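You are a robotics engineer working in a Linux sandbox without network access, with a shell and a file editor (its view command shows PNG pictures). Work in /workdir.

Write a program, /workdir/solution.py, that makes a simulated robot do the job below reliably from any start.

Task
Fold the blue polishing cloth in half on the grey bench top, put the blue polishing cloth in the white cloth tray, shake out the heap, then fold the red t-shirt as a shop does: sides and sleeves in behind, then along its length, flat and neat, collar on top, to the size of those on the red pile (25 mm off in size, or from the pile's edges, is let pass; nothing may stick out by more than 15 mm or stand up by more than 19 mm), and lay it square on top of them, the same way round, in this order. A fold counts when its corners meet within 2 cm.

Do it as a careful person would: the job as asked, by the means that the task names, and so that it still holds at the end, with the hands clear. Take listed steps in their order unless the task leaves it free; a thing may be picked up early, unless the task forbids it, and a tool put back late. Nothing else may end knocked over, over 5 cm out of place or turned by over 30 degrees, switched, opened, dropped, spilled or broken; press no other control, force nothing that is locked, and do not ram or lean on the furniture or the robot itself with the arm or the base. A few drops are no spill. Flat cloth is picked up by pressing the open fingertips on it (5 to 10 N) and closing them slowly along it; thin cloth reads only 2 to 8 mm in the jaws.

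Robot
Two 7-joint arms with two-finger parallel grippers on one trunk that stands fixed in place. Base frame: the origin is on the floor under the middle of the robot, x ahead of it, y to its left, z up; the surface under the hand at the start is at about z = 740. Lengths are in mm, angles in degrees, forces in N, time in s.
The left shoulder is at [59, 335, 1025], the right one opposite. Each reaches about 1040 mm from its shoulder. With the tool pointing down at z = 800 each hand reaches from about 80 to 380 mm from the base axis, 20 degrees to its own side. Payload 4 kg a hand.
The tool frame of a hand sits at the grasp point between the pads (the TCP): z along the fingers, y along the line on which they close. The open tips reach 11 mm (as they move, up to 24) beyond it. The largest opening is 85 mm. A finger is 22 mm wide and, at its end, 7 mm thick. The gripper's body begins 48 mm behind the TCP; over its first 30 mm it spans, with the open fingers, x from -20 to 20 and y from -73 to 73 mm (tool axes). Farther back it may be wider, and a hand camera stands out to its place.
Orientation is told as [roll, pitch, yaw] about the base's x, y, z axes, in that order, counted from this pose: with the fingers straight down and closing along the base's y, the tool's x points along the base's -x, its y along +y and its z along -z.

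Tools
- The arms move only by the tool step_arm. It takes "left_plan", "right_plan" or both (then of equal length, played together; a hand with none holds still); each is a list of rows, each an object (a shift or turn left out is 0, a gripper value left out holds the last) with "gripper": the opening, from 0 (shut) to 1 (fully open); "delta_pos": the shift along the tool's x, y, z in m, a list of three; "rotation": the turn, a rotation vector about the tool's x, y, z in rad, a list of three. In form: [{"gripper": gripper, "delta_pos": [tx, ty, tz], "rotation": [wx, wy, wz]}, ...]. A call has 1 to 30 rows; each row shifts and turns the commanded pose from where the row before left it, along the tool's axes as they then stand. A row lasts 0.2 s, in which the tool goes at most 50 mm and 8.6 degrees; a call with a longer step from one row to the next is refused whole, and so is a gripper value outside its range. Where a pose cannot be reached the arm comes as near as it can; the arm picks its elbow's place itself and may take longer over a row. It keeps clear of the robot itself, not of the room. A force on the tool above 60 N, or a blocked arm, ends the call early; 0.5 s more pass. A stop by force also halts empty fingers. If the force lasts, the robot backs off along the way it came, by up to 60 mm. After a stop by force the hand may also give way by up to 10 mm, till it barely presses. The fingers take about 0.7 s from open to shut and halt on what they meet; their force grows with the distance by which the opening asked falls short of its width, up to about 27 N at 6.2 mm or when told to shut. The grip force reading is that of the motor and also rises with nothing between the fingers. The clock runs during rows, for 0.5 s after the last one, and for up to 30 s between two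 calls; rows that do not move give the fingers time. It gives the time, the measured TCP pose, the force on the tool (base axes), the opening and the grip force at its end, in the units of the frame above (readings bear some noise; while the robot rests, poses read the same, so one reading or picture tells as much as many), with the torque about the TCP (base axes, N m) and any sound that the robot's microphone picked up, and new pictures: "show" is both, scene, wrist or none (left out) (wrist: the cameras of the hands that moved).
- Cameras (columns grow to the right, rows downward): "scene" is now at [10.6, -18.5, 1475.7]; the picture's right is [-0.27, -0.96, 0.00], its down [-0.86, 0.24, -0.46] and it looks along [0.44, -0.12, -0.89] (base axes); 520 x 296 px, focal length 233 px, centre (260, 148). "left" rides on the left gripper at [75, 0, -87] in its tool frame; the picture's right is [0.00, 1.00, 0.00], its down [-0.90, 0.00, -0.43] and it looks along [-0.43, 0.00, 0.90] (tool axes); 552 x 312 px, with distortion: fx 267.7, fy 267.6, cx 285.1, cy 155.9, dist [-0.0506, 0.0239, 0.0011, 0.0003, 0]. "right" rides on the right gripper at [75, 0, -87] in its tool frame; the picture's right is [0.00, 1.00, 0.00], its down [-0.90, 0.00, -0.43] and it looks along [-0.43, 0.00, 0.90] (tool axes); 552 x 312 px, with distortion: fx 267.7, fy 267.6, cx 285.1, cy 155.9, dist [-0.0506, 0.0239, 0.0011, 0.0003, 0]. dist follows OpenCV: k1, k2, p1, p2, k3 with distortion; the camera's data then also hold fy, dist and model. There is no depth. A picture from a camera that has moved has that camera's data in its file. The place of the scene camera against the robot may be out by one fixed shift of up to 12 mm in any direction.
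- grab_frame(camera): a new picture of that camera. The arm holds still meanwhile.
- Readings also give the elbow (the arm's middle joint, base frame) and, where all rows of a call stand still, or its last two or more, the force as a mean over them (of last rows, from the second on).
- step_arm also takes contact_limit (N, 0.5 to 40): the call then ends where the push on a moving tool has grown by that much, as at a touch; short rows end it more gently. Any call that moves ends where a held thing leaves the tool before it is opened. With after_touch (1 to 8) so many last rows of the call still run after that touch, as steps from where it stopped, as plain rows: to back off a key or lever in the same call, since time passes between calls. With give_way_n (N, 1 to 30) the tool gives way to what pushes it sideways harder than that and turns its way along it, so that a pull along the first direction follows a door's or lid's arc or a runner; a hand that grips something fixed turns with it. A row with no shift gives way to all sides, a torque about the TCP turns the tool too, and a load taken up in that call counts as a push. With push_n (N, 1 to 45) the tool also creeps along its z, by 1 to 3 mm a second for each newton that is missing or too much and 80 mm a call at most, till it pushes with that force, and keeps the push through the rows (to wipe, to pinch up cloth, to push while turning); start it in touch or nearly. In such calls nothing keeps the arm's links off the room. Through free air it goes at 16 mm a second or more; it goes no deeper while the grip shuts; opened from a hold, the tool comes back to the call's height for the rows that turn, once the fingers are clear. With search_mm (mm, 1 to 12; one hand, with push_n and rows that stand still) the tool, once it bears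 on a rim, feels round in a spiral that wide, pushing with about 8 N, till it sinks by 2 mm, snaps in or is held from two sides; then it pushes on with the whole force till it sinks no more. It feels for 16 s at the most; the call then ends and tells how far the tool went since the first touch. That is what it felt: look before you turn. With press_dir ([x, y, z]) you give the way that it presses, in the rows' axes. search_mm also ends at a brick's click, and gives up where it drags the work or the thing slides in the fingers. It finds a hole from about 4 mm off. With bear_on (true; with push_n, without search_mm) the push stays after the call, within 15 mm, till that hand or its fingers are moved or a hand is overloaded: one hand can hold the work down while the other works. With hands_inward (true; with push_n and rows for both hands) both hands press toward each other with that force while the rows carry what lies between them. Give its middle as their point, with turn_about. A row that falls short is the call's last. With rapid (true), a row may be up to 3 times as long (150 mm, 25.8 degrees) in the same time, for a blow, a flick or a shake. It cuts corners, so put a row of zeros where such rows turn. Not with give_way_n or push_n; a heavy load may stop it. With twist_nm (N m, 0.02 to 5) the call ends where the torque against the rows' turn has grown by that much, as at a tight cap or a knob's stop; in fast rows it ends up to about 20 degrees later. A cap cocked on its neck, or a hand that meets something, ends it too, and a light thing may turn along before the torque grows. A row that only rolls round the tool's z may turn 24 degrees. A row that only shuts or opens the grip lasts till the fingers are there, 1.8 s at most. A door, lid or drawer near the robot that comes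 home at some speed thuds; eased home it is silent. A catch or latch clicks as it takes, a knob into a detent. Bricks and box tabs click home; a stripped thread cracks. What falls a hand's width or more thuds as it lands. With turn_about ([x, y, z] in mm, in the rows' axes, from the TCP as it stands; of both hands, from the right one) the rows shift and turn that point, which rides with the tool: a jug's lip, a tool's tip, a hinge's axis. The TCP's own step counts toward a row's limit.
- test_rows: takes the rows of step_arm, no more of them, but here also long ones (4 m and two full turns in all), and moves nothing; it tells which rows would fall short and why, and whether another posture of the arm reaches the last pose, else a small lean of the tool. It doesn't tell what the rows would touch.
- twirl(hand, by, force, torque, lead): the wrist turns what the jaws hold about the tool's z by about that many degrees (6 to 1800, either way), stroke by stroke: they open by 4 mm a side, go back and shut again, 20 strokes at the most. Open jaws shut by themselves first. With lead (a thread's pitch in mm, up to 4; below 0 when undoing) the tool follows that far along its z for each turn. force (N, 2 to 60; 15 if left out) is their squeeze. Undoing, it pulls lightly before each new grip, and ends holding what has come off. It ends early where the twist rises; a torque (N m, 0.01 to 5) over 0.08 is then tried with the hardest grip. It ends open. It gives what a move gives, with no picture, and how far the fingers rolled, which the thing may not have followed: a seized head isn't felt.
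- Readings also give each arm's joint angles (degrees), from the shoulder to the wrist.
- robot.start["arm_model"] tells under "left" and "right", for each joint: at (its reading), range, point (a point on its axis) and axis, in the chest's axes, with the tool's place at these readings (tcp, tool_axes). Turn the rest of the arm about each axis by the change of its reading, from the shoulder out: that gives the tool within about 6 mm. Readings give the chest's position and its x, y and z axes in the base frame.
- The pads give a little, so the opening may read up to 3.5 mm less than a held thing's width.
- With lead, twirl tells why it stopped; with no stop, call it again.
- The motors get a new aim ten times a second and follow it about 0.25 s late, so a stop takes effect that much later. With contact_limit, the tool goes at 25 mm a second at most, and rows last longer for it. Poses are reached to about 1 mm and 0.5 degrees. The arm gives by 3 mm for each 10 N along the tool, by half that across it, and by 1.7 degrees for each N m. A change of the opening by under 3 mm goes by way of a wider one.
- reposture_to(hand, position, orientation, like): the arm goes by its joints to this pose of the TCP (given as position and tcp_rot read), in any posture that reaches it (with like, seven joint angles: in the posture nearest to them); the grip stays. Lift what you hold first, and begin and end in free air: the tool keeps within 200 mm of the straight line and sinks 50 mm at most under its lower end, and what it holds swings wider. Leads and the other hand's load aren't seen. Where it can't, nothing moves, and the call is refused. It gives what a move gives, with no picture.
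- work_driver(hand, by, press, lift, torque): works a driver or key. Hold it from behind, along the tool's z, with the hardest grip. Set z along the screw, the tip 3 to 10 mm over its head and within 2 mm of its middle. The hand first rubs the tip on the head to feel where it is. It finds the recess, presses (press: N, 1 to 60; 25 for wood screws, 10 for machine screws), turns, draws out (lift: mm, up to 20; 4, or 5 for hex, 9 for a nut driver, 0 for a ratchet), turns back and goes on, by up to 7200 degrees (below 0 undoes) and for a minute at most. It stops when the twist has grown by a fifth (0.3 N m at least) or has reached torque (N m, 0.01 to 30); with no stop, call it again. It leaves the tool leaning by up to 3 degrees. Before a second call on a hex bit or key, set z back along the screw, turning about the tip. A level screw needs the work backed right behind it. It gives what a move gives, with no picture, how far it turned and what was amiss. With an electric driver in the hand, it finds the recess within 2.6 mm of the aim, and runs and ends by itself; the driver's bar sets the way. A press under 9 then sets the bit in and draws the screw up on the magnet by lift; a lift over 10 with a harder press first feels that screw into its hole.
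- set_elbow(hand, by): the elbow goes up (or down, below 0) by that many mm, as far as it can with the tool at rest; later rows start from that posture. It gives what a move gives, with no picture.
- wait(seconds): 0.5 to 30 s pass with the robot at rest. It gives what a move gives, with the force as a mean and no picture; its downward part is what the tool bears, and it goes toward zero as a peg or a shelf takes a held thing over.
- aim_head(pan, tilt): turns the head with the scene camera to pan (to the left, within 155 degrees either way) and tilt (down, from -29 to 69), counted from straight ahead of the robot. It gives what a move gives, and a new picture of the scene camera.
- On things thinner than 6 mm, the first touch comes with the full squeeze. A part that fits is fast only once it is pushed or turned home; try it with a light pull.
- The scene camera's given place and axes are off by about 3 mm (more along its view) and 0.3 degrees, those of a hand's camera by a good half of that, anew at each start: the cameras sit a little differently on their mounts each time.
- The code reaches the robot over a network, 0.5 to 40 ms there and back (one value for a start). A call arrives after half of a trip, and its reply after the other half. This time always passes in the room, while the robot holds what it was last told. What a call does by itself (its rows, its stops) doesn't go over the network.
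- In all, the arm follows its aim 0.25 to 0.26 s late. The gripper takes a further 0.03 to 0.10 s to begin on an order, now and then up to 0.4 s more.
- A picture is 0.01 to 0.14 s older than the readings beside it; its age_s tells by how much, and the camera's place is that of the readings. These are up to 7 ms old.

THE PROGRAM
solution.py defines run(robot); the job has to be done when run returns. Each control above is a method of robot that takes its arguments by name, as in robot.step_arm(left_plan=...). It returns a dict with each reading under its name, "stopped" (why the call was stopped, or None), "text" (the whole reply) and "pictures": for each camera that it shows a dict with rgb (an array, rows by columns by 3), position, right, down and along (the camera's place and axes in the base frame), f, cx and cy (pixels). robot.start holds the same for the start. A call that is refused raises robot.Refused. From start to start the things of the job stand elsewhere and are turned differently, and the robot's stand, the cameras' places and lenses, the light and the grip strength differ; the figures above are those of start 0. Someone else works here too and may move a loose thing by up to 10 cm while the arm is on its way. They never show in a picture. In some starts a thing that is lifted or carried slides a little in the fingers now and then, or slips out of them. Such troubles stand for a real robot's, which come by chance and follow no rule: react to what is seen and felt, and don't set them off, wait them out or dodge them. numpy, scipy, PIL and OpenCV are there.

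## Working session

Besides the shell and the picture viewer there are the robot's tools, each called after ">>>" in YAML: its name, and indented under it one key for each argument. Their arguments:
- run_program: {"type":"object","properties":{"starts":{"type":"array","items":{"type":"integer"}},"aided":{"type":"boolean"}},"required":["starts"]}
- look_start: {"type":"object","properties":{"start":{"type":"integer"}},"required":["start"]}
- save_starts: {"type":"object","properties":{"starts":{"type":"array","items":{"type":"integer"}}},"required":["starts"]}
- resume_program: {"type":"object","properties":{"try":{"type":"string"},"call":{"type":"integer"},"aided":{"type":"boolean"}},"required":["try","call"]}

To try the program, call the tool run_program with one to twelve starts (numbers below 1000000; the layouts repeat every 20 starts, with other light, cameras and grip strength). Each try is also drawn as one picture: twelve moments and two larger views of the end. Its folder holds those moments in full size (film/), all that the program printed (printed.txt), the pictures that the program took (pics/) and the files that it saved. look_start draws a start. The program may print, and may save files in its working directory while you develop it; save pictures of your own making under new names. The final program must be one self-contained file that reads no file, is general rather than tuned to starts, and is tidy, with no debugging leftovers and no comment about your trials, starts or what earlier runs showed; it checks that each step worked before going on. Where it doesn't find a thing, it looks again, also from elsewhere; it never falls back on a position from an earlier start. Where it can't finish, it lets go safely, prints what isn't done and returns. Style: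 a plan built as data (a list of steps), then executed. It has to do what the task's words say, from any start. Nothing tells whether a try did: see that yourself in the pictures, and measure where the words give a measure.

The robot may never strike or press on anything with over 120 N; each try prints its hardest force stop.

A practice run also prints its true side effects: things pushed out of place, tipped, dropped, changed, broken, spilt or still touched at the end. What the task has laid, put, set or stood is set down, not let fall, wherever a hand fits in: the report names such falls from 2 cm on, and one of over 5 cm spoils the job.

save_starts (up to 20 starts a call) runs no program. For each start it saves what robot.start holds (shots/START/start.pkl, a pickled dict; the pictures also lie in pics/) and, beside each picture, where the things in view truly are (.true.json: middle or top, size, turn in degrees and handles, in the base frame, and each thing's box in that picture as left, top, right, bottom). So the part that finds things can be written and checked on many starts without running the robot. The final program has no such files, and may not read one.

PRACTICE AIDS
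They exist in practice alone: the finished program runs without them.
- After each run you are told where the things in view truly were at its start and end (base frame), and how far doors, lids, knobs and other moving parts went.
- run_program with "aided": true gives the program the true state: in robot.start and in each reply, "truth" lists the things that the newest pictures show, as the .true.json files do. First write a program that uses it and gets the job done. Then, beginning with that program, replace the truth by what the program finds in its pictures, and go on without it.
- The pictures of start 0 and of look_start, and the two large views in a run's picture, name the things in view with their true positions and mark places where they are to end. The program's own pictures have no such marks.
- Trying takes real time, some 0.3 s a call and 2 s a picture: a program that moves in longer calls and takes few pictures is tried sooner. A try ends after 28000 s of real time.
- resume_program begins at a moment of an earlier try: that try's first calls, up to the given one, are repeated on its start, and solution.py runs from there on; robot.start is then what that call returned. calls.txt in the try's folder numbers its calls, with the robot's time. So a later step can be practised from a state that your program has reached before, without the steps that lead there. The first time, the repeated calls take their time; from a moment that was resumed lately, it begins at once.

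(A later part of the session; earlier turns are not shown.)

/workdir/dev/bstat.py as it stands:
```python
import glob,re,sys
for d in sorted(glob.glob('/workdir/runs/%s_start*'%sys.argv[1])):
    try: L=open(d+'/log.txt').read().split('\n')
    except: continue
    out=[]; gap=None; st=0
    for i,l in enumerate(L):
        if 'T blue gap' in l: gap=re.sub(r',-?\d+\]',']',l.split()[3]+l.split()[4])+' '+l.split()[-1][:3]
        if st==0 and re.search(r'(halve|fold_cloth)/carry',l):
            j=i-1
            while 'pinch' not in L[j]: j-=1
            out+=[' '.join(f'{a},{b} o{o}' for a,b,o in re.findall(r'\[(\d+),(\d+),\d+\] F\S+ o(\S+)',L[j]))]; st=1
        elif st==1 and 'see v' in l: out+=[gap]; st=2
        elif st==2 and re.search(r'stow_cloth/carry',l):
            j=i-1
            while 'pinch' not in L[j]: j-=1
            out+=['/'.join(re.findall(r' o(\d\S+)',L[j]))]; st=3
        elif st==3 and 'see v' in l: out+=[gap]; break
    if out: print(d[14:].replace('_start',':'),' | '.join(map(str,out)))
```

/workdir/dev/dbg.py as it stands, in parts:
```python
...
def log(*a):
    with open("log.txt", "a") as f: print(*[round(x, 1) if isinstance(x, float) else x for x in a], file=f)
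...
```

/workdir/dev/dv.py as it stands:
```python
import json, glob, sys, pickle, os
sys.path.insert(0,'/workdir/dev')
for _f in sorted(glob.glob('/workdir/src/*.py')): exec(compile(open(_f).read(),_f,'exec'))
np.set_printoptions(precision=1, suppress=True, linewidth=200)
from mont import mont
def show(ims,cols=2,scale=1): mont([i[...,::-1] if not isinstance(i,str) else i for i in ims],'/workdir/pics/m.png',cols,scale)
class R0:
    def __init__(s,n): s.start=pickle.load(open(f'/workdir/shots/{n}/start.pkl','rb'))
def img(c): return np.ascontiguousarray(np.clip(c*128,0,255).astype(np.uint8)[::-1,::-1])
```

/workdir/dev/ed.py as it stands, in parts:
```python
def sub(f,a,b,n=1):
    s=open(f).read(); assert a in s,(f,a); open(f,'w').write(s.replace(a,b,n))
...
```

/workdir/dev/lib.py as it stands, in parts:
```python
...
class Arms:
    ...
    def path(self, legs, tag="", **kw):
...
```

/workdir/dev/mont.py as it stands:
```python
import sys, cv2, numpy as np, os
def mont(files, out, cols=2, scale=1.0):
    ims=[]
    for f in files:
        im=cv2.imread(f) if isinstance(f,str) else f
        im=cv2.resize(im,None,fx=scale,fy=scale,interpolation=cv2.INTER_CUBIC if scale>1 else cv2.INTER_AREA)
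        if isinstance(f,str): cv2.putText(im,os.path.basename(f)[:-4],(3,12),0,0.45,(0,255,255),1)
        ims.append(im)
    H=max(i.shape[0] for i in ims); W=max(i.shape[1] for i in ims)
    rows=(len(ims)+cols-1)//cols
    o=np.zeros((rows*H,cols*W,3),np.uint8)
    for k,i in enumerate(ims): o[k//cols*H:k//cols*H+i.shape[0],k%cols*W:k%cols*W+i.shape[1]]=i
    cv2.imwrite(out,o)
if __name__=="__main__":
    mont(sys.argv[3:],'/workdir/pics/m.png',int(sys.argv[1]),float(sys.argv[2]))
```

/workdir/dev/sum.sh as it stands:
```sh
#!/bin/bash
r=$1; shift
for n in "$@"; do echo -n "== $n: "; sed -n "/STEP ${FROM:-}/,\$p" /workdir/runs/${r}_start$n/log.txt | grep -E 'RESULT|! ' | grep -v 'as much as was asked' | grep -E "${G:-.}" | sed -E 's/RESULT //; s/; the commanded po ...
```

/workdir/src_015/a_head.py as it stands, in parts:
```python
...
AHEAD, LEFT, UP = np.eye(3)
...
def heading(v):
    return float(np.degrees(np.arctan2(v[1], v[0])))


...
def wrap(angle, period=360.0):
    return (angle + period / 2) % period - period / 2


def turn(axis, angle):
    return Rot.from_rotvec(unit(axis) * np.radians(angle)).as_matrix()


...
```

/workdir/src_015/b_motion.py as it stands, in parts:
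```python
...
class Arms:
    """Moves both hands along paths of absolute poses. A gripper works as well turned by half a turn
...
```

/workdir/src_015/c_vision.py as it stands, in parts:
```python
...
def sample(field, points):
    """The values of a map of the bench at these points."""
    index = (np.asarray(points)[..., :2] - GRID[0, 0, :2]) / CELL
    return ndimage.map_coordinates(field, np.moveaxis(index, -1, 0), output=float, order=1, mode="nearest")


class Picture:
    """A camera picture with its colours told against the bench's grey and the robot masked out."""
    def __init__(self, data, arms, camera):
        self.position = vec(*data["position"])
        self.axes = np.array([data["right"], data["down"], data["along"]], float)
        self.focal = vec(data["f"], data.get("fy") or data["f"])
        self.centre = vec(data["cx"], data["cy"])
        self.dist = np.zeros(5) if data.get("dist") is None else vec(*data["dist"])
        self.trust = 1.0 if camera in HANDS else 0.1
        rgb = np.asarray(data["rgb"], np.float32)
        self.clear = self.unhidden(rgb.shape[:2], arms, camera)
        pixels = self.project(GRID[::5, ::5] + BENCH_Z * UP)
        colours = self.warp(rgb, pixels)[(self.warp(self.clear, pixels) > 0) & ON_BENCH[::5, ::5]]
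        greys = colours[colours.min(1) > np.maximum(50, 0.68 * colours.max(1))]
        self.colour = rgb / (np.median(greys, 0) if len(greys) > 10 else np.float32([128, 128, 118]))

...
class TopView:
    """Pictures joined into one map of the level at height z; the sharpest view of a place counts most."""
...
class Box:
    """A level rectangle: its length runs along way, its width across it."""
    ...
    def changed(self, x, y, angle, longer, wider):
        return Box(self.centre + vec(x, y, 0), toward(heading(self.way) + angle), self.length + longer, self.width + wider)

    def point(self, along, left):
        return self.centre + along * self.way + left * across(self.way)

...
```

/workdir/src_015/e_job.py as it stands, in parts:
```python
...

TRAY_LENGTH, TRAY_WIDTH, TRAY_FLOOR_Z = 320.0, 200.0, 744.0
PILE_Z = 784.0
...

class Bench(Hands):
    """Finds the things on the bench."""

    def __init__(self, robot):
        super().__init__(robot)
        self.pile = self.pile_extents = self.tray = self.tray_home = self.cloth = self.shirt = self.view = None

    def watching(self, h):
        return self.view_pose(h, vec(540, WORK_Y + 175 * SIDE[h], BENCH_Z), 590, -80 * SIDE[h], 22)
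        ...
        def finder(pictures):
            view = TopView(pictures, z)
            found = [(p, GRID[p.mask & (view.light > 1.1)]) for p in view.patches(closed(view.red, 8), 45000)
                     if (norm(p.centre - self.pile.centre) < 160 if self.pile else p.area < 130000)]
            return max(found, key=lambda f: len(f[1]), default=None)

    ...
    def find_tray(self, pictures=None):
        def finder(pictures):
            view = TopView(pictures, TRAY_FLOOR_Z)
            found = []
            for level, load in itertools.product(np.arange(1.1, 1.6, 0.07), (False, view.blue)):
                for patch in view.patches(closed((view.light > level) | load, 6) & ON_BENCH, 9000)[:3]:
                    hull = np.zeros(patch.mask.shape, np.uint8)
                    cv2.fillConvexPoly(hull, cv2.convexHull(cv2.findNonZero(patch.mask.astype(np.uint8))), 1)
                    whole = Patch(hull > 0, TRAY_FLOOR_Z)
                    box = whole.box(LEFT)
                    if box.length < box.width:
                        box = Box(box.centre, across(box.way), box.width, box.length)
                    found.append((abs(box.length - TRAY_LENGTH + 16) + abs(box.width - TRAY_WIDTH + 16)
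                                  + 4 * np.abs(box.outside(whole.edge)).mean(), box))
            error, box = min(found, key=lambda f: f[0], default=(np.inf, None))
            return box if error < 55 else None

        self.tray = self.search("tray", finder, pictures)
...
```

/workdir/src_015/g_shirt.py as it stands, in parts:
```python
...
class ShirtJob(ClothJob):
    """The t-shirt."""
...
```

>>> run_program:
  starts: [72,73,74,75,76,77,78,79,80,81,82,83]
  aided: true

```text
start 72: the program ran to its end; ended at 174 s after 67 calls; force stops 0; side effects: none; picture: runs/017_start72/film.png
truly, at the start (base frame, mm): blue polishing cloth middle [722.0, 288.0, 741.0], its own corners [[594.0, 419.0, 742.0], [589.0, 169.0, 741.0], [842.0, 162.0, 741.0], [846.0, 412.0, 741.0]], 100% lying open; grey bench top top [598.0, -165.0, 740.0], turned -90.0 degrees; white cloth tray top [390.0, 195.0, 744.0], turned -98.0 degrees; red t-shirt middle [462.0, -133.0, 784.0], its own corners (two of the hem, then the upper outer ends) [[368.0, -140.0, 743.0], [472.0, -114.0, 742.0], [381.0, -258.0, 752.0], [393.0, -73.0, 741.0]], the middle of its top edge [571.0, -164.0, 744.0], 12% lying open; white cloth tray middle [390.0, 195.0, 752.0], turned -98.0 degrees
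truly, at the end (base frame, mm): blue polishing cloth middle [747.0, 192.0, 747.0], its own corners [[750.0, 330.0, 741.0], [784.0, 84.0, 741.0], [791.0, 67.0, 741.0], [749.0, 308.0, 744.0]], 32% lying open; grey bench top top [598.0, -165.0, 740.0], turned -90.0 degrees; white cloth tray top [390.0, 195.0, 744.0], turned -98.0 degrees; red t-shirt middle [462.0, -133.0, 784.0], its own corners (two of the hem, then the upper outer ends) [[368.0, -140.0, 743.0], [472.0, -114.0, 742.0], [381.0, -258.0, 752.0], [393.0, -73.0, 741.0]], the middle of its top edge [571.0, -164.0, 744.0], 12% lying open; folded red t-shirt middle [434.0, -525.0, 777.0], turned -83.0 degrees

start 73: the program ran to its end; ended at 133 s after 62 calls; force stops 0; side effects: none; picture: runs/017_start73/film.png
truly, at the start (base frame, mm): blue polishing cloth middle [722.0, 288.0, 741.0], its own corners [[594.0, 419.0, 742.0], [589.0, 170.0, 741.0], [842.0, 162.0, 741.0], [846.0, 412.0, 741.0]], 100% lying open; grey bench top top [598.0, -165.0, 740.0], turned -90.0 degrees; white cloth tray top [483.0, 169.0, 744.0], turned -91.0 degrees; red t-shirt middle [462.0, -133.0, 784.0], its own corners (two of the hem, then the upper outer ends) [[368.0, -140.0, 743.0], [472.0, -114.0, 742.0], [381.0, -258.0, 752.0], [393.0, -73.0, 741.0]], the middle of its top edge [571.0, -164.0, 744.0], 12% lying open; white cloth tray middle [483.0, 169.0, 752.0], turned -91.0 degrees
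truly, at the end (base frame, mm): blue polishing cloth middle [797.0, 183.0, 745.0], its own corners [[787.0, 309.0, 741.0], [792.0, 67.0, 741.0], [814.0, 62.0, 741.0], [831.0, 297.0, 741.0]], 53% lying open; grey bench top top [598.0, -165.0, 740.0], turned -90.0 degrees; white cloth tray top [483.0, 169.0, 744.0], turned -91.0 degrees; red t-shirt middle [462.0, -133.0, 784.0], its own corners (two of the hem, then the upper outer ends) [[368.0, -140.0, 743.0], [472.0, -114.0, 742.0], [381.0, -258.0, 752.0], [393.0, -73.0, 741.0]], the middle of its top edge [571.0, -164.0, 744.0], 12% lying open; white cloth tray middle [483.0, 169.0, 752.0], turned -91.0 degrees

start 74: the program ran to its end; ended at 121 s after 53 calls; force stops 0; side effects: none; picture: runs/017_start74/film.png
truly, at the start (base frame, mm): blue polishing cloth middle [722.0, 288.0, 741.0], its own corners [[594.0, 419.0, 742.0], [589.0, 169.0, 741.0], [842.0, 162.0, 741.0], [846.0, 412.0, 741.0]], 100% lying open; grey bench top top [598.0, -165.0, 740.0], turned -90.0 degrees; white cloth tray top [472.0, 288.0, 744.0], turned -88.0 degrees; red t-shirt middle [478.0, -178.0, 784.0], its own corners (two of the hem, then the upper outer ends) [[572.0, -170.0, 743.0], [468.0, -196.0, 742.0], [559.0, -53.0, 752.0], [547.0, -237.0, 741.0]], the middle of its top edge [369.0, -146.0, 744.0], 12% lying open; white cloth tray middle [472.0, 288.0, 752.0], turned -88.0 degrees
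truly, at the end (base frame, mm): blue polishing cloth middle [782.0, 169.0, 745.0], its own corners [[862.0, 307.0, 741.0], [853.0, 59.0, 741.0], [803.0, 43.0, 742.0], [812.0, 251.0, 742.0]], 58% lying open; grey bench top top [598.0, -165.0, 740.0], turned -90.0 degrees; white cloth tray top [472.0, 288.0, 744.0], turned -88.0 degrees; red t-shirt middle [478.0, -178.0, 784.0], its own corners (two of the hem, then the upper outer ends) [[572.0, -170.0, 743.0], [468.0, -196.0, 742.0], [559.0, -53.0, 752.0], [547.0, -237.0, 741.0]], the middle of its top edge [369.0, -146.0, 744.0], 12% lying open; white cloth tray middle [472.0, 288.0, 752.0], turned -88.0 degrees; folded red t-shirt middle [455.0, -528.0, 777.0], turned -106.0 degrees

start 75: the program ran to its end; ended at 134 s after 64 calls; force stops 0; side effects: none; picture: runs/017_start75/film.png
truly, at the start (base frame, mm): blue polishing cloth middle [722.0, 288.0, 741.0], its own corners [[594.0, 419.0, 742.0], [589.0, 169.0, 741.0], [842.0, 162.0, 741.0], [846.0, 412.0, 741.0]], 100% lying open; grey bench top top [598.0, -165.0, 740.0], turned -90.0 degrees; white cloth tray top [368.0, 244.0, 744.0], turned -98.0 degrees; red t-shirt middle [462.0, -133.0, 784.0], its own corners (two of the hem, then the upper outer ends) [[368.0, -140.0, 743.0], [472.0, -114.0, 742.0], [381.0, -258.0, 752.0], [393.0, -73.0, 741.0]], the middle of its top edge [571.0, -164.0, 744.0], 12% lying open; white cloth tray middle [368.0, 244.0, 752.0], turned -98.0 degrees
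truly, at the end (base frame, mm): blue polishing cloth middle [750.0, 174.0, 749.0], its own corners [[752.0, 307.0, 745.0], [763.0, 75.0, 741.0], [817.0, 43.0, 741.0], [825.0, 290.0, 741.0]], 50% lying open; grey bench top top [598.0, -165.0, 740.0], turned -90.0 degrees; white cloth tray top [368.0, 244.0, 744.0], turned -98.0 degrees; red t-shirt middle [462.0, -133.0, 784.0], its own corners (two of the hem, then the upper outer ends) [[368.0, -140.0, 743.0], [472.0, -114.0, 742.0], [381.0, -258.0, 752.0], [393.0, -73.0, 741.0]], the middle of its top edge [571.0, -164.0, 744.0], 12% lying open

start 76: the program ran to its end; ended at 119 s after 62 calls; force stops 0; side effects: none; picture: runs/017_start76/film.png
truly, at the start (base frame, mm): blue polishing cloth middle [722.0, 288.0, 741.0], its own corners [[594.0, 419.0, 742.0], [589.0, 169.0, 741.0], [842.0, 162.0, 741.0], [846.0, 412.0, 741.0]], 100% lying open; grey bench top top [598.0, -165.0, 740.0], turned -90.0 degrees; white cloth tray top [451.0, 261.0, 744.0], turned -88.0 degrees; red t-shirt middle [462.0, -157.0, 794.0], its own corners (two of the hem, then the upper outer ends) [[380.0, -118.0, 742.0], [405.0, -136.0, 742.0], [374.0, -205.0, 766.0], [385.0, -198.0, 741.0]], the middle of its top edge [492.0, -167.0, 827.0], 10% lying open; white cloth tray middle [451.0, 261.0, 752.0], turned -88.0 degrees
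truly, at the end (base frame, mm): blue polishing cloth middle [758.0, 207.0, 745.0], its own corners [[767.0, 345.0, 741.0], [846.0, 108.0, 741.0], [844.0, 105.0, 742.0], [762.0, 336.0, 743.0]], 49% lying open; grey bench top top [598.0, -165.0, 740.0], turned -90.0 degrees; white cloth tray top [451.0, 261.0, 744.0], turned -88.0 degrees; red t-shirt middle [462.0, -157.0, 794.0], its own corners (two of the hem, then the upper outer ends) [[380.0, -118.0, 742.0], [405.0, -136.0, 742.0], [374.0, -205.0, 766.0], [385.0, -198.0, 741.0]], the middle of its top edge [492.0, -167.0, 827.0], 10% lying open; white cloth tray middle [451.0, 261.0, 752.0], turned -88.0 degrees

start 77: the program ran to its end; ended at 121 s after 56 calls; force stops 0; side effects: none; picture: runs/017_start77/film.png
truly, at the start (base frame, mm): blue polishing cloth middle [722.0, 288.0, 741.0], its own corners [[594.0, 419.0, 742.0], [589.0, 170.0, 741.0], [842.0, 163.0, 741.0], [846.0, 412.0, 741.0]], 100% lying open; grey bench top top [598.0, -165.0, 740.0], turned -90.0 degrees; white cloth tray top [415.0, 282.0, 744.0], turned -109.0 degrees; red t-shirt middle [462.0, -157.0, 794.0], its own corners (two of the hem, then the upper outer ends) [[380.0, -118.0, 742.0], [405.0, -135.0, 742.0], [374.0, -205.0, 766.0], [385.0, -198.0, 741.0]], the middle of its top edge [492.0, -166.0, 827.0], 10% lying open; white cloth tray middle [415.0, 282.0, 752.0], turned -109.0 degrees
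truly, at the end (base frame, mm): blue polishing cloth middle [805.0, 172.0, 742.0], its own corners [[869.0, 299.0, 741.0], [866.0, 50.0, 741.0], [863.0, 52.0, 743.0], [859.0, 296.0, 743.0]], 53% lying open; grey bench top top [598.0, -165.0, 740.0], turned -90.0 degrees; white cloth tray top [415.0, 282.0, 744.0], turned -109.0 degrees; red t-shirt middle [462.0, -157.0, 794.0], its own corners (two of the hem, then the upper outer ends) [[380.0, -118.0, 742.0], [405.0, -135.0, 742.0], [374.0, -205.0, 766.0], [385.0, -198.0, 741.0]], the middle of its top edge [492.0, -166.0, 827.0], 10% lying open

start 78: the program ran to its end; ended at 188 s after 64 calls; force stops 0; side effects: none; picture: runs/017_start78/film.png
truly, at the start (base frame, mm): blue polishing cloth middle [722.0, 288.0, 741.0], its own corners [[594.0, 419.0, 742.0], [589.0, 169.0, 741.0], [842.0, 162.0, 741.0], [846.0, 412.0, 741.0]], 100% lying open; grey bench top top [598.0, -165.0, 740.0], turned -90.0 degrees; white cloth tray top [364.0, 271.0, 744.0], turned -84.0 degrees; red t-shirt middle [477.0, -154.0, 794.0], its own corners (two of the hem, then the upper outer ends) [[560.0, -193.0, 742.0], [535.0, -175.0, 742.0], [566.0, -105.0, 766.0], [555.0, -113.0, 741.0]], the middle of its top edge [448.0, -144.0, 827.0], 10% lying open; white cloth tray middle [364.0, 271.0, 752.0], turned -84.0 degrees
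truly, at the end (base frame, mm): blue polishing cloth middle [772.0, 175.0, 744.0], its own corners [[853.0, 294.0, 741.0], [831.0, 47.0, 741.0], [833.0, 68.0, 743.0], [778.0, 307.0, 743.0]], 53% lying open; grey bench top top [598.0, -165.0, 740.0], turned -90.0 degrees; white cloth tray top [364.0, 271.0, 744.0], turned -84.0 degrees; red t-shirt middle [477.0, -154.0, 794.0], its own corners (two of the hem, then the upper outer ends) [[560.0, -193.0, 742.0], [535.0, -175.0, 742.0], [566.0, -105.0, 766.0], [555.0, -113.0, 741.0]], the middle of its top edge [448.0, -144.0, 827.0], 10% lying open

start 79: the program ran to its end; ended at 140 s after 58 calls; force stops 0; side effects: none; picture: runs/017_start79/film.png
truly, at the start (base frame, mm): blue polishing cloth middle [722.0, 288.0, 741.0], its own corners [[594.0, 419.0, 742.0], [589.0, 169.0, 741.0], [842.0, 162.0, 741.0], [846.0, 412.0, 741.0]], 100% lying open; grey bench top top [598.0, -165.0, 740.0], turned -90.0 degrees; white cloth tray top [463.0, 231.0, 744.0], turned -92.0 degrees; red t-shirt middle [462.0, -133.0, 784.0], its own corners (two of the hem, then the upper outer ends) [[368.0, -140.0, 743.0], [472.0, -114.0, 742.0], [381.0, -258.0, 752.0], [393.0, -73.0, 741.0]], the middle of its top edge [571.0, -164.0, 744.0], 12% lying open; white cloth tray middle [463.0, 231.0, 752.0], turned -92.0 degrees
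truly, at the end (base frame, mm): blue polishing cloth middle [778.0, 188.0, 746.0], its own corners [[772.0, 315.0, 741.0], [761.0, 70.0, 741.0], [788.0, 64.0, 741.0], [777.0, 306.0, 742.0]], 40% lying open; grey bench top top [598.0, -165.0, 740.0], turned -90.0 degrees; white cloth tray top [463.0, 231.0, 744.0], turned -92.0 degrees; red t-shirt middle [462.0, -133.0, 784.0], its own corners (two of the hem, then the upper outer ends) [[368.0, -140.0, 743.0], [472.0, -114.0, 742.0], [381.0, -258.0, 752.0], [393.0, -73.0, 741.0]], the middle of its top edge [571.0, -164.0, 744.0], 12% lying open; white cloth tray middle [463.0, 231.0, 752.0], turned -92.0 degrees; folded red t-shirt middle [497.0, -528.0, 777.0], turned -73.0 degrees

start 80: the program ran to its end; ended at 184 s after 65 calls; force stops 0; side effects: none; picture: runs/017_start80/film.png
truly, at the start (base frame, mm): blue polishing cloth middle [722.0, 288.0, 741.0], its own corners [[594.0, 419.0, 742.0], [589.0, 169.0, 741.0], [842.0, 162.0, 741.0], [846.0, 412.0, 741.0]], 100% lying open; white cloth tray top [427.0, 221.0, 744.0], turned -101.0 degrees; red t-shirt middle [462.0, -133.0, 784.0], its own corners (two of the hem, then the upper outer ends) [[368.0, -140.0, 743.0], [472.0, -114.0, 742.0], [381.0, -258.0, 752.0], [393.0, -73.0, 741.0]], the middle of its top edge [571.0, -164.0, 744.0], 12% lying open; white cloth tray middle [427.0, 221.0, 752.0], turned -101.0 degrees
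truly, at the end (base frame, mm): blue polishing cloth middle [773.0, 173.0, 742.0], its own corners [[833.0, 313.0, 741.0], [861.0, 67.0, 741.0], [805.0, 41.0, 741.0], [810.0, 290.0, 743.0]], 59% lying open; grey bench top top [598.0, -165.0, 740.0], turned -90.0 degrees; white cloth tray top [427.0, 221.0, 744.0], turned -101.0 degrees; red t-shirt middle [462.0, -133.0, 784.0], its own corners (two of the hem, then the upper outer ends) [[368.0, -140.0, 743.0], [472.0, -114.0, 742.0], [381.0, -258.0, 752.0], [393.0, -73.0, 741.0]], the middle of its top edge [571.0, -164.0, 744.0], 12% lying open; white cloth tray middle [427.0, 221.0, 752.0], turned -101.0 degrees

start 81: the program ran to its end; ended at 137 s after 72 calls; force stops 0; side effects: none; picture: runs/017_start81/film.png
truly, at the start (base frame, mm): blue polishing cloth middle [722.0, 288.0, 741.0], its own corners [[594.0, 419.0, 742.0], [589.0, 169.0, 741.0], [842.0, 162.0, 741.0], [846.0, 412.0, 741.0]], 100% lying open; grey bench top top [598.0, -165.0, 740.0], turned -90.0 degrees; white cloth tray top [368.0, 218.0, 744.0], turned -76.0 degrees; red t-shirt middle [462.0, -133.0, 784.0], its own corners (two of the hem, then the upper outer ends) [[368.0, -140.0, 743.0], [472.0, -114.0, 742.0], [381.0, -258.0, 752.0], [393.0, -73.0, 741.0]], the middle of its top edge [571.0, -164.0, 744.0], 12% lying open; white cloth tray middle [368.0, 218.0, 752.0], turned -76.0 degrees
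truly, at the end (base frame, mm): blue polishing cloth middle [796.0, 216.0, 750.0], its own corners [[749.0, 345.0, 747.0], [804.0, 128.0, 745.0], [812.0, 87.0, 741.0], [785.0, 315.0, 741.0]], 31% lying open; grey bench top top [598.0, -165.0, 740.0], turned -90.0 degrees; white cloth tray top [368.0, 218.0, 744.0], turned -76.0 degrees; red t-shirt middle [462.0, -133.0, 784.0], its own corners (two of the hem, then the upper outer ends) [[368.0, -140.0, 743.0], [472.0, -114.0, 742.0], [381.0, -258.0, 752.0], [393.0, -73.0, 741.0]], the middle of its top edge [571.0, -164.0, 744.0], 12% lying open; folded red t-shirt middle [495.0, -524.0, 777.0], turned -77.0 degrees

start 82: the program ran to its end; ended at 147 s after 59 calls; force stops 0; side effects: none; picture: runs/017_start82/film.png
truly, at the start (base frame, mm): blue polishing cloth middle [722.0, 288.0, 741.0], its own corners [[594.0, 419.0, 742.0], [589.0, 170.0, 741.0], [842.0, 163.0, 741.0], [846.0, 412.0, 741.0]], 100% lying open; grey bench top top [598.0, -165.0, 740.0], turned -90.0 degrees; white cloth tray top [421.0, 247.0, 744.0], turned -107.0 degrees; red t-shirt middle [478.0, -153.0, 794.0], its own corners (two of the hem, then the upper outer ends) [[560.0, -192.0, 742.0], [535.0, -175.0, 742.0], [566.0, -105.0, 766.0], [555.0, -112.0, 741.0]], the middle of its top edge [448.0, -144.0, 827.0], 10% lying open; white cloth tray middle [421.0, 247.0, 752.0], turned -107.0 degrees
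truly, at the end (base frame, mm): blue polishing cloth middle [805.0, 158.0, 743.0], its own corners [[870.0, 284.0, 741.0], [859.0, 34.0, 741.0], [856.0, 34.0, 743.0], [862.0, 282.0, 743.0]], 53% lying open; grey bench top top [598.0, -165.0, 740.0], turned -90.0 degrees; white cloth tray top [421.0, 247.0, 744.0], turned -107.0 degrees; red t-shirt middle [478.0, -153.0, 794.0], its own corners (two of the hem, then the upper outer ends) [[560.0, -192.0, 742.0], [535.0, -175.0, 742.0], [566.0, -105.0, 766.0], [555.0, -112.0, 741.0]], the middle of its top edge [448.0, -144.0, 827.0], 10% lying open

start 83: the program ran to its end; ended at 18 s after 9 calls; force stops 0; side effects: none; picture: runs/017_start83/film.png
truly, at the start (base frame, mm): blue polishing cloth middle [722.0, 288.0, 741.0], its own corners [[594.0, 419.0, 742.0], [589.0, 169.0, 741.0], [842.0, 162.0, 741.0], [846.0, 412.0, 741.0]], 100% lying open; grey bench top top [598.0, -165.0, 740.0], turned -90.0 degrees; white cloth tray top [418.0, 246.0, 744.0], turned -80.0 degrees; red t-shirt middle [462.0, -133.0, 784.0], its own corners (two of the hem, then the upper outer ends) [[368.0, -140.0, 743.0], [472.0, -114.0, 742.0], [381.0, -258.0, 752.0], [393.0, -73.0, 741.0]], the middle of its top edge [571.0, -164.0, 744.0], 12% lying open; white cloth tray middle [418.0, 246.0, 752.0], turned -80.0 degrees
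truly, at the end (base frame, mm): blue polishing cloth middle [722.0, 288.0, 741.0], its own corners [[594.0, 419.0, 742.0], [589.0, 169.0, 741.0], [842.0, 162.0, 741.0], [846.0, 412.0, 741.0]], 100% lying open; white cloth tray top [418.0, 246.0, 744.0], turned -80.0 degrees; red t-shirt middle [462.0, -133.0, 784.0], its own corners (two of the hem, then the upper outer ends) [[368.0, -140.0, 743.0], [472.0, -114.0, 742.0], [381.0, -258.0, 752.0], [393.0, -73.0, 741.0]], the middle of its top edge [571.0, -164.0, 744.0], 12% lying open; white cloth tray middle [418.0, 246.0, 752.0], turned -80.0 degrees
```

```bash
cd /workdir; dev/sum.sh 017 72 78 73 79 74 80 75 81 76 82 77 83 >/dev/null; for n in 72 78 73 79 74 80 75 81 76 82 77 83; do echo -n "$n "; grep RESULT runs/017_start$n/log.txt | sed 's/RESULT //; s/, /,/g' | cut -c1-60 | tr '\n' ';'; echo; done; python dev/bstat.py 017 | cut -c1-40; tail -5 runs/017_start83/log.txt | sed 's/ j\[[^]]*\]//g'
```

```text
72 (38,56,0,8) 28; [-5,9][-1,8] H;FAILED the robot stopped (stopped in row 4 (right hand): the; [1,10][-2,6] -;(8.8,2.3) [6,16][-1,7] -;(8.4,5.5) [2,29][1,4] -;(7.1,3.4) [1,22][-7,17] -;
78 (38,56,0,8) 40; [5,0][-2,0] H;(3.1,1.9) [4,3][0,2] H;(7.9,1.9) [48,-8][-2,-12] H;(3.4,1.7) [73,-10][-1,-25] -;(8.5,5.2) [75,-13][-2,-21] H;
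73 (44,62,-3,7) 28; [2,2][0,-1] H;(6.4,8.3) [-3,17][25,-2] -;FAILED the left hand holds nothing; [0,15][33,14] -;(6.6,2.6) [-23,6][-1,-4] -;(6.2,2.5) [-44,12][-22,5] H;
79 (44,62,-3,7) 40; [5,1][-1,0] H;(2.6,2.0) [19,-2][-2,-5] H;(2.8,2.7) [-7,-6][30,-7] -;(8.1,3.2) [37,-9][7,-7] -;(5.7,4.7) [-5,9][-27,6] -;
74 (31,48,0,8) 28; [5,1][1,1] H;(3.3,7.0) [18,14][4,13] -;(8.0,11.0) [29,16][42,16] -;(10.1,6.0) [33,27][62,23] -;(6.9,3.6) [50,56][50,16] -;
80 (31,48,0,8) 40; [5,0][2,0] H;(5.1,2.0) [8,1][6,1] H;(2.4,2.8) [7,20][32,20] -;(7.6,5.1) [21,17][37,17] -;(2.9,2.8) [23,23][56,26] -;
75 (46,40,0,8) 28; [3,2][2,1] H;FAILED the robot stopped (stopped in row 4 (right hand): the; [-4,11][26,11] -;(9.2,2.7) [-21,29][20,29] -;(5.0,4.1) [-47,22][8,19] -;(6.5,5.5) [-73,17][-54,32] -;
81 (46,40,0,8) 40; [-32,16][-3,17] -;(8.7,4.1) [-31,19][24,34] -;(5.6,2.0) [-75,30][23,36] -;(5.7,4.3) [-44,21][6,38] -;(7.0,7.4) [-36,30][-8,41] -;
76 (20,42,14,5) 28; [4,3][1,1] H;FAILED the robot stopped (stopped in row 3 (right hand): the; [5,3][1,2] H;(2.1,5.3) [8,3][3,1] H;FAILED the robot stopped (stopped in row 4 (right hand): the; [6,3][2,2] H;FAILED the robot stopped (stopped in row 4 (right hand): the; [5,9][2,3] -;
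82 (20,42,14,5) 40; [4,2][-2,0] H;(2.1,1.9) [8,2][4,0] H;FAILED the robot stopped (stopped in row 3 (left hand): the ; [8,2][4,0] H;FAILED the robot stopped (stopped in row 3 (left hand): the ; [7,2][4,0] H;FAILED the robot stopped (stopped in row 3 (left hand): the ; [8,2][3,0] H;
77 (18,44,33,4) 28; [2,2][4,1] H;(2.5,2.2) [5,4][5,1] H;(2.2,2.2) [7,3][4,2] H;(2.7,2.2) [11,3][3,-2] H;FAILED the left hand holds nothing; [10,3][3,-2] H;
83 (18,44,33,4) 40;FAILED the cloth is no longer where it was seen;
017:72 721,392 o2.3 714,178 o2.0 | [-5,9
017:73 723,393 o2.3 717,180 o2.1 | [3,2]
017:74 723,394 o2.5 720,178 o2.1 | [5,1]
017:75 724,392 o2.2 717,178 o2.0 | [3,2]
017:76 725,389 o2.7 718,174 o2.1 | [5,3]
017:77 724,390 o2.5 717,175 o2.0 | [1,3]
017:78 723,395 o2.4 717,178 o1.7 | [5,0]
017:79 724,392 o2.4 718,176 o1.9 | [5,1]
017:80 723,393 o2.4 718,177 o2.1 | [5,0]
017:81 721,391 o2.0 716,178 o1.7 | [-32,
017:82 724,391 o2.4 719,176 o2.1 | [4,2]
   see v004_cloth [725,287,742] -2.0 247 247
[5 11s t=14.8] pinch/begin 11 | l [722,390,892] F[0.7,-1.1,0.1] o85.2
[6 13s t=17.7] begin/reposture reposture_to | r [718,141,880] F[-0.1,-0.5,-0.1] o85.7
[7 14s t=18.4] pinch/begin 1 | l [722,390,892] F[-0.4,0.2,0.6] o85.2 | r [717,142,880] F[-0.3,-0.5,-0.6] o85.7
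RESULT FAILED the cloth is no longer where it was seen
```

```bash
cd /workdir && cat dev/t5.py | head -30; ls runs/017_start83/pics | grep png | tr '\n' ' '; python - <<'E'
import sys,glob,cv2; sys.path.insert(0,'dev')
from mont import mont
F=sorted(glob.glob('/workdir/runs/017_start83/pics/*.png'))[-3:]
mont([cv2.resize(cv2.imread(f),None,fx=.8,fy=.8) for f in F],'/workdir/pics/m.png',3)
E
```

```text
from dv import *
from tv import truth
def view_of(f,z=744):
    v=TopView([],z); c=cv2.imread(f)[::-1,::-1,::-1]/140.; r,g,b=np.moveaxis(c,-1,0); v.colour=c
    v.red=(r - g - np.maximum(0, g - b)) / (r + g + 0.1) > 0.15; v.blue=(b - r) / (b + r + 0.1) > 0.17; v.light=c.min(-1); v.seen=np.ones_like(v.red); return v
if __name__=='__main__':
  for f in sorted(glob.glob('/workdir/runs/007_start*/v*_shirt.jpg')):
    v=view_of(f); p=v.patches(v.red&(GRID[...,1]>-350),12000)[0]
    e,b=find_neck(p); N=truth(os.path.dirname(f),os.path.basename(f)[:-4])[4]
    if e<5.2 or p.area>140000: print(f[18:-10],round(p.area/1000),round(e,1),b.local(np.array(N)))
000_left.png 000_right.png 000_scene.png 005_left.png 010_left.png 011_right.png 
```

View /workdir/pics/m.png

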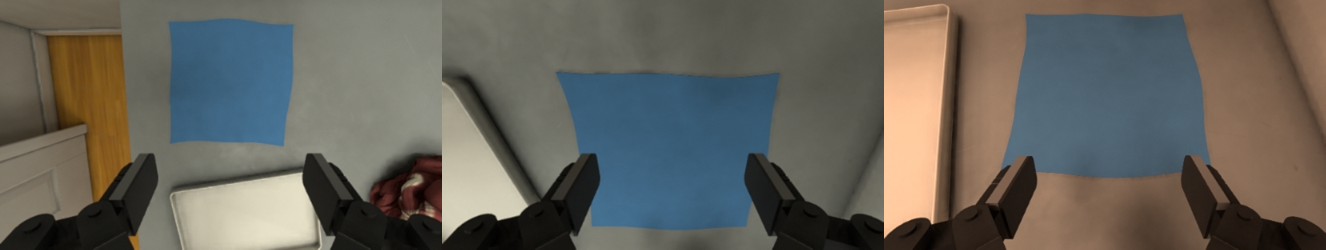

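```bash
cd /workdir && python - <<'E'
import glob,cv2,numpy as np,random
F=glob.glob('runs/01[2-7]_start*/pics/*.png'); random.seed(1); F=random.sample(F,2500)+['runs/017_start83/pics/011_right.png']
H=np.zeros((300,450),np.float32)
for f in F:
    im=cv2.resize(cv2.imread(f),None,fx=.125,fy=.125,interpolation=cv2.INTER_AREA).reshape(-1,3).astype(float)+.5
    im=im[im.min(1)>40]; b,g,r=im.T
    h=np.histogram2d(np.log(b/g),np.log(r/g),(60,90),((-.75,.75),(-1.125,1.125)))[0]
    H+=cv2.resize((h>25).astype(np.float32),(450,300),interpolation=0)
im=cv2.applyColorMap((np.log1p(H)/np.log1p(H.max())*255).astype(np.uint8),cv2.COLORMAP_TURBO)
im=cv2.resize(im,None,fx=1.6,fy=1.6,interpolation=0)
for v in np.arange(-1,1.01,.25):
    x=int((v+1.125)*320); cv2.line(im,(x,0),(x,480),(200,200,200)); cv2.putText(im,f'r{v}',(x,10),0,.35,(255,255,255))
    y=int((v+.75)*320); cv2.line(im,(0,y),(720,y),(200,200,200)); cv2.putText(im,f'b{v}',(0,y),0,.35,(255,255,255))
cv2.imwrite('pics/m.png',im)
E
```

```text
(no output)
```

View /workdir/pics/m.png

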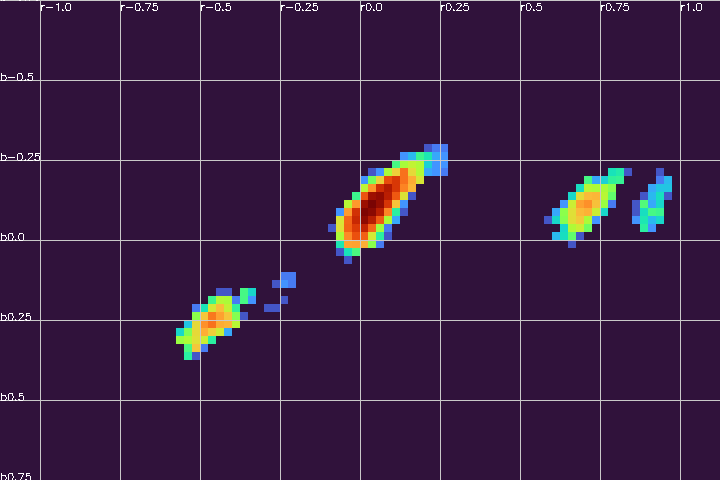

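```bash
cd /workdir && H0=30 python dev/tv.py 0.62 5 015:45:1 015:45:2 015:45:3 015:45:5 015:45:6 015:55:1 015:55:2 015:55:3 015:55:4 015:55:7 015:47:1 015:47:2 015:47:3 015:47:4 015:47:5
```

```text
(no output)
```

View /workdir/pics/m.png

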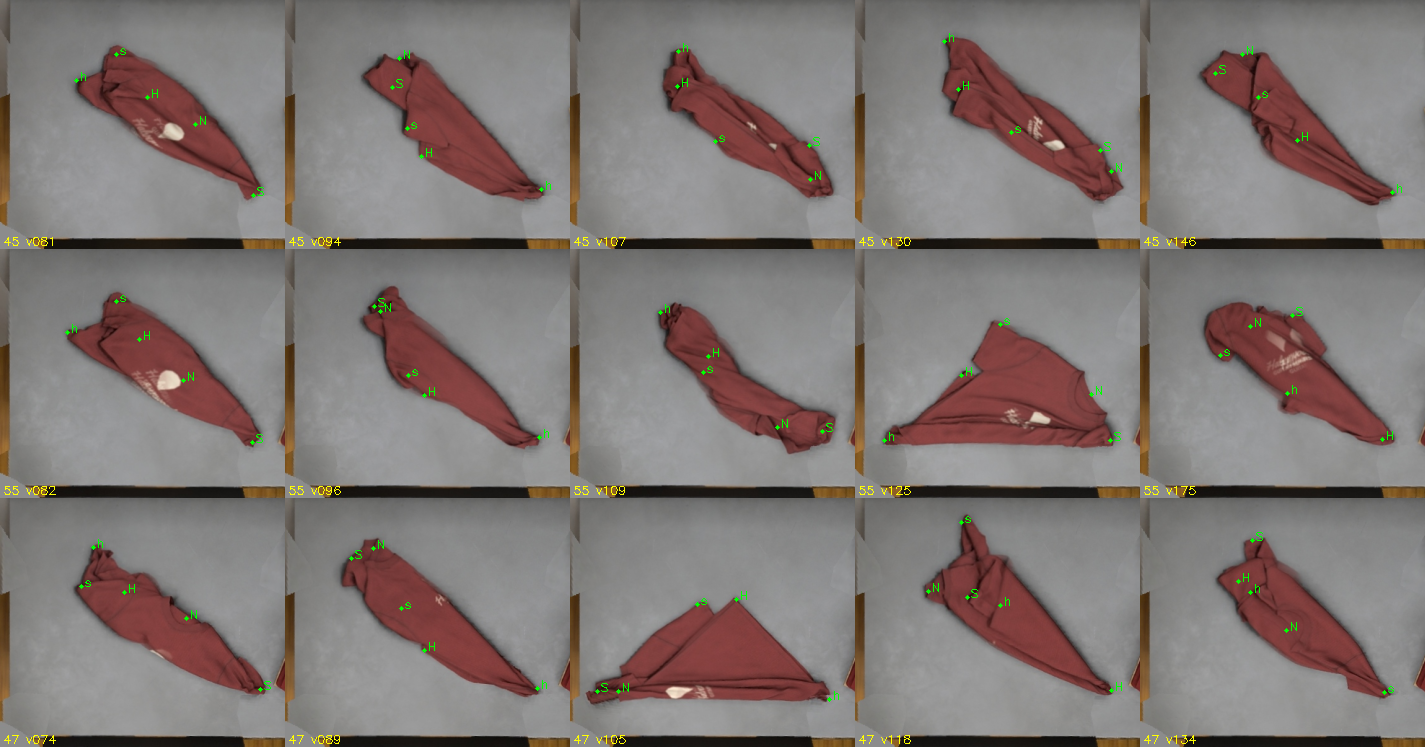

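```bash
cd /workdir && sed -n '/STEP unpark/,$p' runs/015_start48/log.txt | grep -v 'T shirt\|T blue\|T folded\|board' | sed -E 's/\| l [^|]*//; s/ [0-9]+s t=[0-9.]+//' | cut -c1-140 | head -24; grep -h 'slide_tray/carry' runs/01[56]_start*/log.txt | grep -o ' o[0-9.]*' | sort | uniq -c | tr '\n' ' ' | tr -s ' '
```

```text
STEP unpark_tray 280
[281] close_up/begin 14 | r [776,-540,1032] F[0.4,0.2,0.0] o85.2 j[-2,51,47,42,-41,74,16]
[282] close_up/begin 1 | r [777,-539,1032] F[-0.1,0.1,-0.1] o85.2 j[-2,51,47,42,-41,74,15]
   see v283_tray [871,-555,744] 92.7 308 204
[284] begin/reposture reposture_to | r [866,-711,907] F[-0.3,0.0,-0.3] o85.2 j[-46,75,-62,37,50,41,19]
[285] begin/reposture reposture_to 
[286] slide_tray/begin 1 | r [866,-710,906] F[-0.7,-0.8,0.5] o30.2 j[-46,76,-63,36,49,42,20]
[287] unpark_tray/slide_tray 10 | r [870,-718,790] F[-0.2,-3.2,12.5] o0.0 j[-39,88,-65,18,44,49,35]
   T white cloth tray [863,-561,752] -90.0 [320.0, 200.0, 25.0]
RESULT FAILED unpark_tray the right hand holds nothing
[288] let_go 3 | r [868,-711,775] F[-0.7,0.6,0.0] o49.5 j[-39,88,-64,18,43,49,35]
   T white cloth tray [864,-564,752] -90.0 [320.0, 200.0, 25.0]
[289] let_go 5 | r [866,-712,929] F[-0.2,-0.2,0.6] o49.5 j[-33,80,-63,1,39,67,38] 
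    ! right short: row 5 (row 5: joint 4 at its end ; short by 11.0 mm and 0.0 degrees)
STEP unpark_tray 289
[290] close_up/begin 23 | r [777,-528,1029] F[-0.1,-0.5,0.6] o85.3 j[-31,52,-48,45,43,70,-18]
   see v291_tray [870,-552,744] 93.7 305 193
[292] begin/reposture reposture_to | r [868,-708,906] F[-1.1,0.1,0.5] o85.3 j[-45,75,-59,36,44,40,22]
[293] slide_tray/begin 1 | r [868,-707,906] F[-0.3,0.3,-0.4] o30.1 j[-45,75,-59,37,44,40,22]
[294] unpark_tray/slide_tray 10 | r [870,-709,775] F[1.0,-0.5,-0.2] o3.0 j[-39,88,-61,17,39,49,37]
   T white cloth tray [853,-552,752] -86.0 [320.0, 200.0, 25.0]
[295] slide_tray/carry 30 | r [616,53,775] F[1.5,0.9,3.3] o3.0 j[62,56,24,91,54,14,-103]
   T white cloth tray [611,212,752] -90.0 [320.0, 200.0, 25.0]
[296] slide_tray/carry 4 | r [481,63,775] F[3.5,1.2,6.7] o3.0 j[84,55,36,107,54,10,-118]
 2 o2.4 2 o2.5 6 o2.6 6 o2.7 9 o2.8 6 o2.9 5 o3.0 2 o3.2 3 o3.3 
```

```bash
cd /workdir && python - <<'E'
import sys,glob,cv2,re,numpy as np; sys.path.insert(0,'dev')
from mont import mont
ims=[]
for d in sorted(glob.glob('runs/015_start*')):
    t=None
    for l in open(d+'/log.txt'):
        m=re.match(r'\s+T white cloth tray (\S+) (\S+)',l)
        if m: t=(eval(m[1]),float(m[2]))
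        m=re.match(r'\s+see (v\d+_tray) (\S+) (\S+) (\d+) (\d+)',l)
        if m and eval(m[2])[0]>800:
            print(d[-2:],m[1],np.array(eval(m[2])[:2])-t[0][:2],round(float(m[3])-180-t[1],1),m[4],m[5])
            ims.append(cv2.imread(f'{d}/{m[1]}.jpg')[0:170,430:680])
mont(ims[:10],'pics/m.png',5)
E
```

```text
44 v058_tray [10  7] 1.5 288 176
45 v063_tray [ 7 13] 4.2 302 197
46 v064_tray [ 8 14] 1.8 300 181
47 v057_tray [8 7] -1.7 289 178
48 v064_tray [0 6] 1.3 291 177
48 v283_tray [ 8 16] 2.7 308 204
48 v291_tray [ 6 12] 3.7 305 193
49 v065_tray [9 9] 3.0 300 197
50 v066_tray [10 12] 1.4 299 181
52 v122_tray [ 5 12] 3.8 307 198
53 v061_tray [ 2 11] 4.8 306 194
55 v064_tray [11  8] 1.0 290 187
```

View /workdir/pics/m.png

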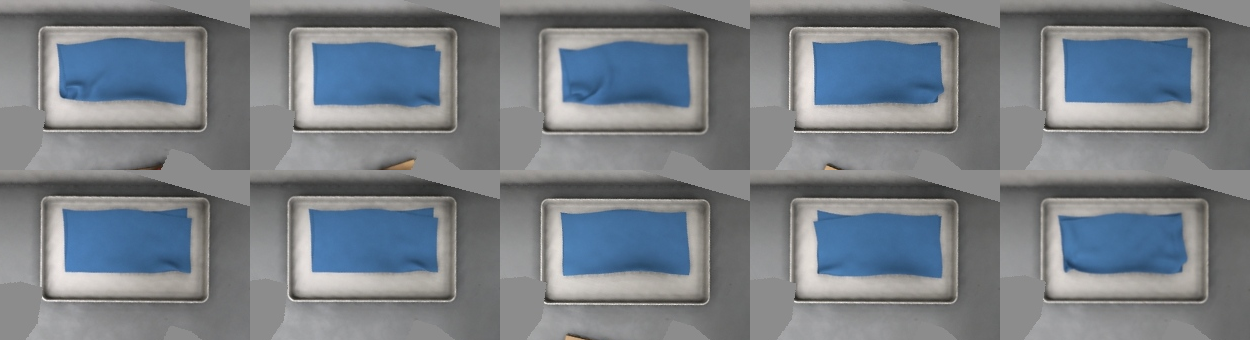

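```bash
cd /workdir && cat dev/dv.py | head -30; cat runs/015_start48/pics/039_right.json | tr -d ' \n' | cut -c1-600; echo; sed -n '38,42p' runs/015_start48/calls.txt | cut -c1-120; grep 'see v0[345]' runs/015_start48/log.txt
```

```text
import json, glob, sys, pickle, os
sys.path.insert(0,'/workdir/dev')
for _f in sorted(glob.glob('/workdir/src/*.py')): exec(compile(open(_f).read(),_f,'exec'))
np.set_printoptions(precision=1, suppress=True, linewidth=200)
from mont import mont
def show(ims,cols=2,scale=1): mont([i[...,::-1] if not isinstance(i,str) else i for i in ims],'/workdir/pics/m.png',cols,scale)
class R0:
    def __init__(s,n): s.start=pickle.load(open(f'/workdir/shots/{n}/start.pkl','rb'))
def img(c): return np.ascontiguousarray(np.clip(c*128,0,255).astype(np.uint8)[::-1,::-1])
{"position":[356.4,236.5,1144.7],"right":[0.885,-0.4654,0.0027],"down":[-0.4585,-0.8709,0.1767],"along":[-0.0799,-0.1576,-0.9843],"f":267.7,"cx":285.1,"cy":155.9,"fy":267.6,"dist":[-0.0506,0.0239,0.0011,0.0003,0],"model":"radial","age_s":0.099}

38 68.0 s step_arm
39 68.1 s grab_frame
40 72.8 s step_arm
41 72.9 s grab_frame
42 77.0 s step_arm
   see v031_cloth [789,168,742] 1.0 124 252
   see v033_tray [361,229,744] 85.2 306 187
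   see v039_tray [494,220,744] 89.1 293 185
   see v041_cloth [789,168,742] 1.1 124 252
   see v052_tray [487,213,744] 92.8 289 190
   see v052_cloth [503,219,747] 0.2 123 250
   see v056_tray [494,221,744] 89.2 298 185
```

```bash
cd /workdir && python - <<'E'
import sys; sys.path.insert(0,'dev')
from ed import *
sub('src/c_vision.py','''        greys = colours[colours.min(1) > np.maximum(50, 0.68 * colours.max(1))]
''','''        r, g, b = colours.T
        greys = colours[(g > 50) & (r > 0.87 * g) & (r < 1.5 * g) & (b > 0.65 * g)]
''')
sub('src/e_job.py','''            return box if error < 55 else None
''','''            return fit_rim(TopView(pictures, TRAY_RIM_Z), box) if error < 65 else None
''')
sub('src/e_job.py','TRAY_LENGTH, TRAY_WIDTH, TRAY_FLOOR_Z = 320.0, 200.0, 744.0','TRAY_LENGTH, TRAY_WIDTH, TRAY_FLOOR_Z, TRAY_RIM_Z = 320.0, 200.0, 744.0, 765.0')
sub('src/e_job.py','''class Bench(Hands):''','''def fit_rim(view, floor):
    """The tray's rectangle, moved from that of its floor onto the bright line of its rim."""
    ridge = np.clip(view.light - ndimage.grey_opening(view.light, 7), 0, 0.25) * ndimage.binary_erosion(view.seen)
    ridge = ndimage.gaussian_filter(ridge, 1)
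    s, a, b = np.linspace(-0.9, 0.9, 30)[:, None], TRAY_LENGTH / 2 - 1, TRAY_WIDTH / 2 - 1
    shifts = np.array(list(itertools.product(range(-24, 25, 2), range(-24, 25, 2), [0])))
    fits = []
    for angle in range(-8, 9):
        box = Box(floor.centre, turn(UP, angle) @ floor.way, TRAY_LENGTH, TRAY_WIDTH)
        rim = np.vstack([box.point(*p) for p in ((a * s, b), (a * s, -b), (a, b * s), (-a, b * s))])
        score = sample(ridge, rim + shifts[:, None]).sum(1)
        fits.append((score.max(), box.changed(*shifts[score.argmax(), :2], 0, 0, 0)))
    return max(fits, key=lambda fit: fit[0])[1]


class Bench(Hands):''')
E
cat >> dev/dv.py <<'E'
_A=None
class Pic(Picture):
    def unhidden(self,size,arms,camera):
        global _A
        _A=_A or Arms(R0(0))
        return Picture.unhidden(Picture(_A.robot.start['pictures'][camera],_A,camera),size,_A,camera) if camera!='scene' else np.ones(size,np.float32)
def pics_of(d):
    """call number -> loader"""
    calls=[int(l.split()[0]) for l in open(d+'/calls.txt') if 'grab_frame' in l or 'aim_head' in l]
    return dict(zip(calls,[f for f in sorted(glob.glob(d+'/pics/*.png')) if '/000_' not in f]))
def load(f):
    j=json.load(open(f[:-3]+'json')); j['rgb']=cv2.imread(f)[...,::-1]; return Pic(j,None,f.split('_')[-1][:-4])
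E
cat > dev/t12.py <<'E'
from dv import *
import re
J=ShirtJob(R0(0)); J.search=lambda what,finder,pictures: finder(pictures)
E=[]
for d in sorted(glob.glob('/workdir/runs/01[56]_start*')):
    P=pics_of(d); t=None
    for l in open(d+'/log.txt'):
        m=re.match(r'\s+T white cloth tray (\S+) (\S+)',l)
        if m: t=(eval(m[1]),float(m[2]))
        m=re.match(r'\s+see v(\d+)_tray',l)
        if m and int(m[1])-1 not in P:
            b=J.find_tray([load(P[int(m[1])])])
            e=np.r_[b.centre[:2]-t[0][:2],wrap(heading(b.way)-t[1],180)]; E.append(e)
            if np.abs(e).max()>3.5: print(d[-2:],m[1],t[0],e)
print(len(E),np.mean(E,0),np.std(E,0))
E
python dev/t12.py
```

```text
77 [-0.2  0.  -0.1] [1.4 1.5 0.5]
```

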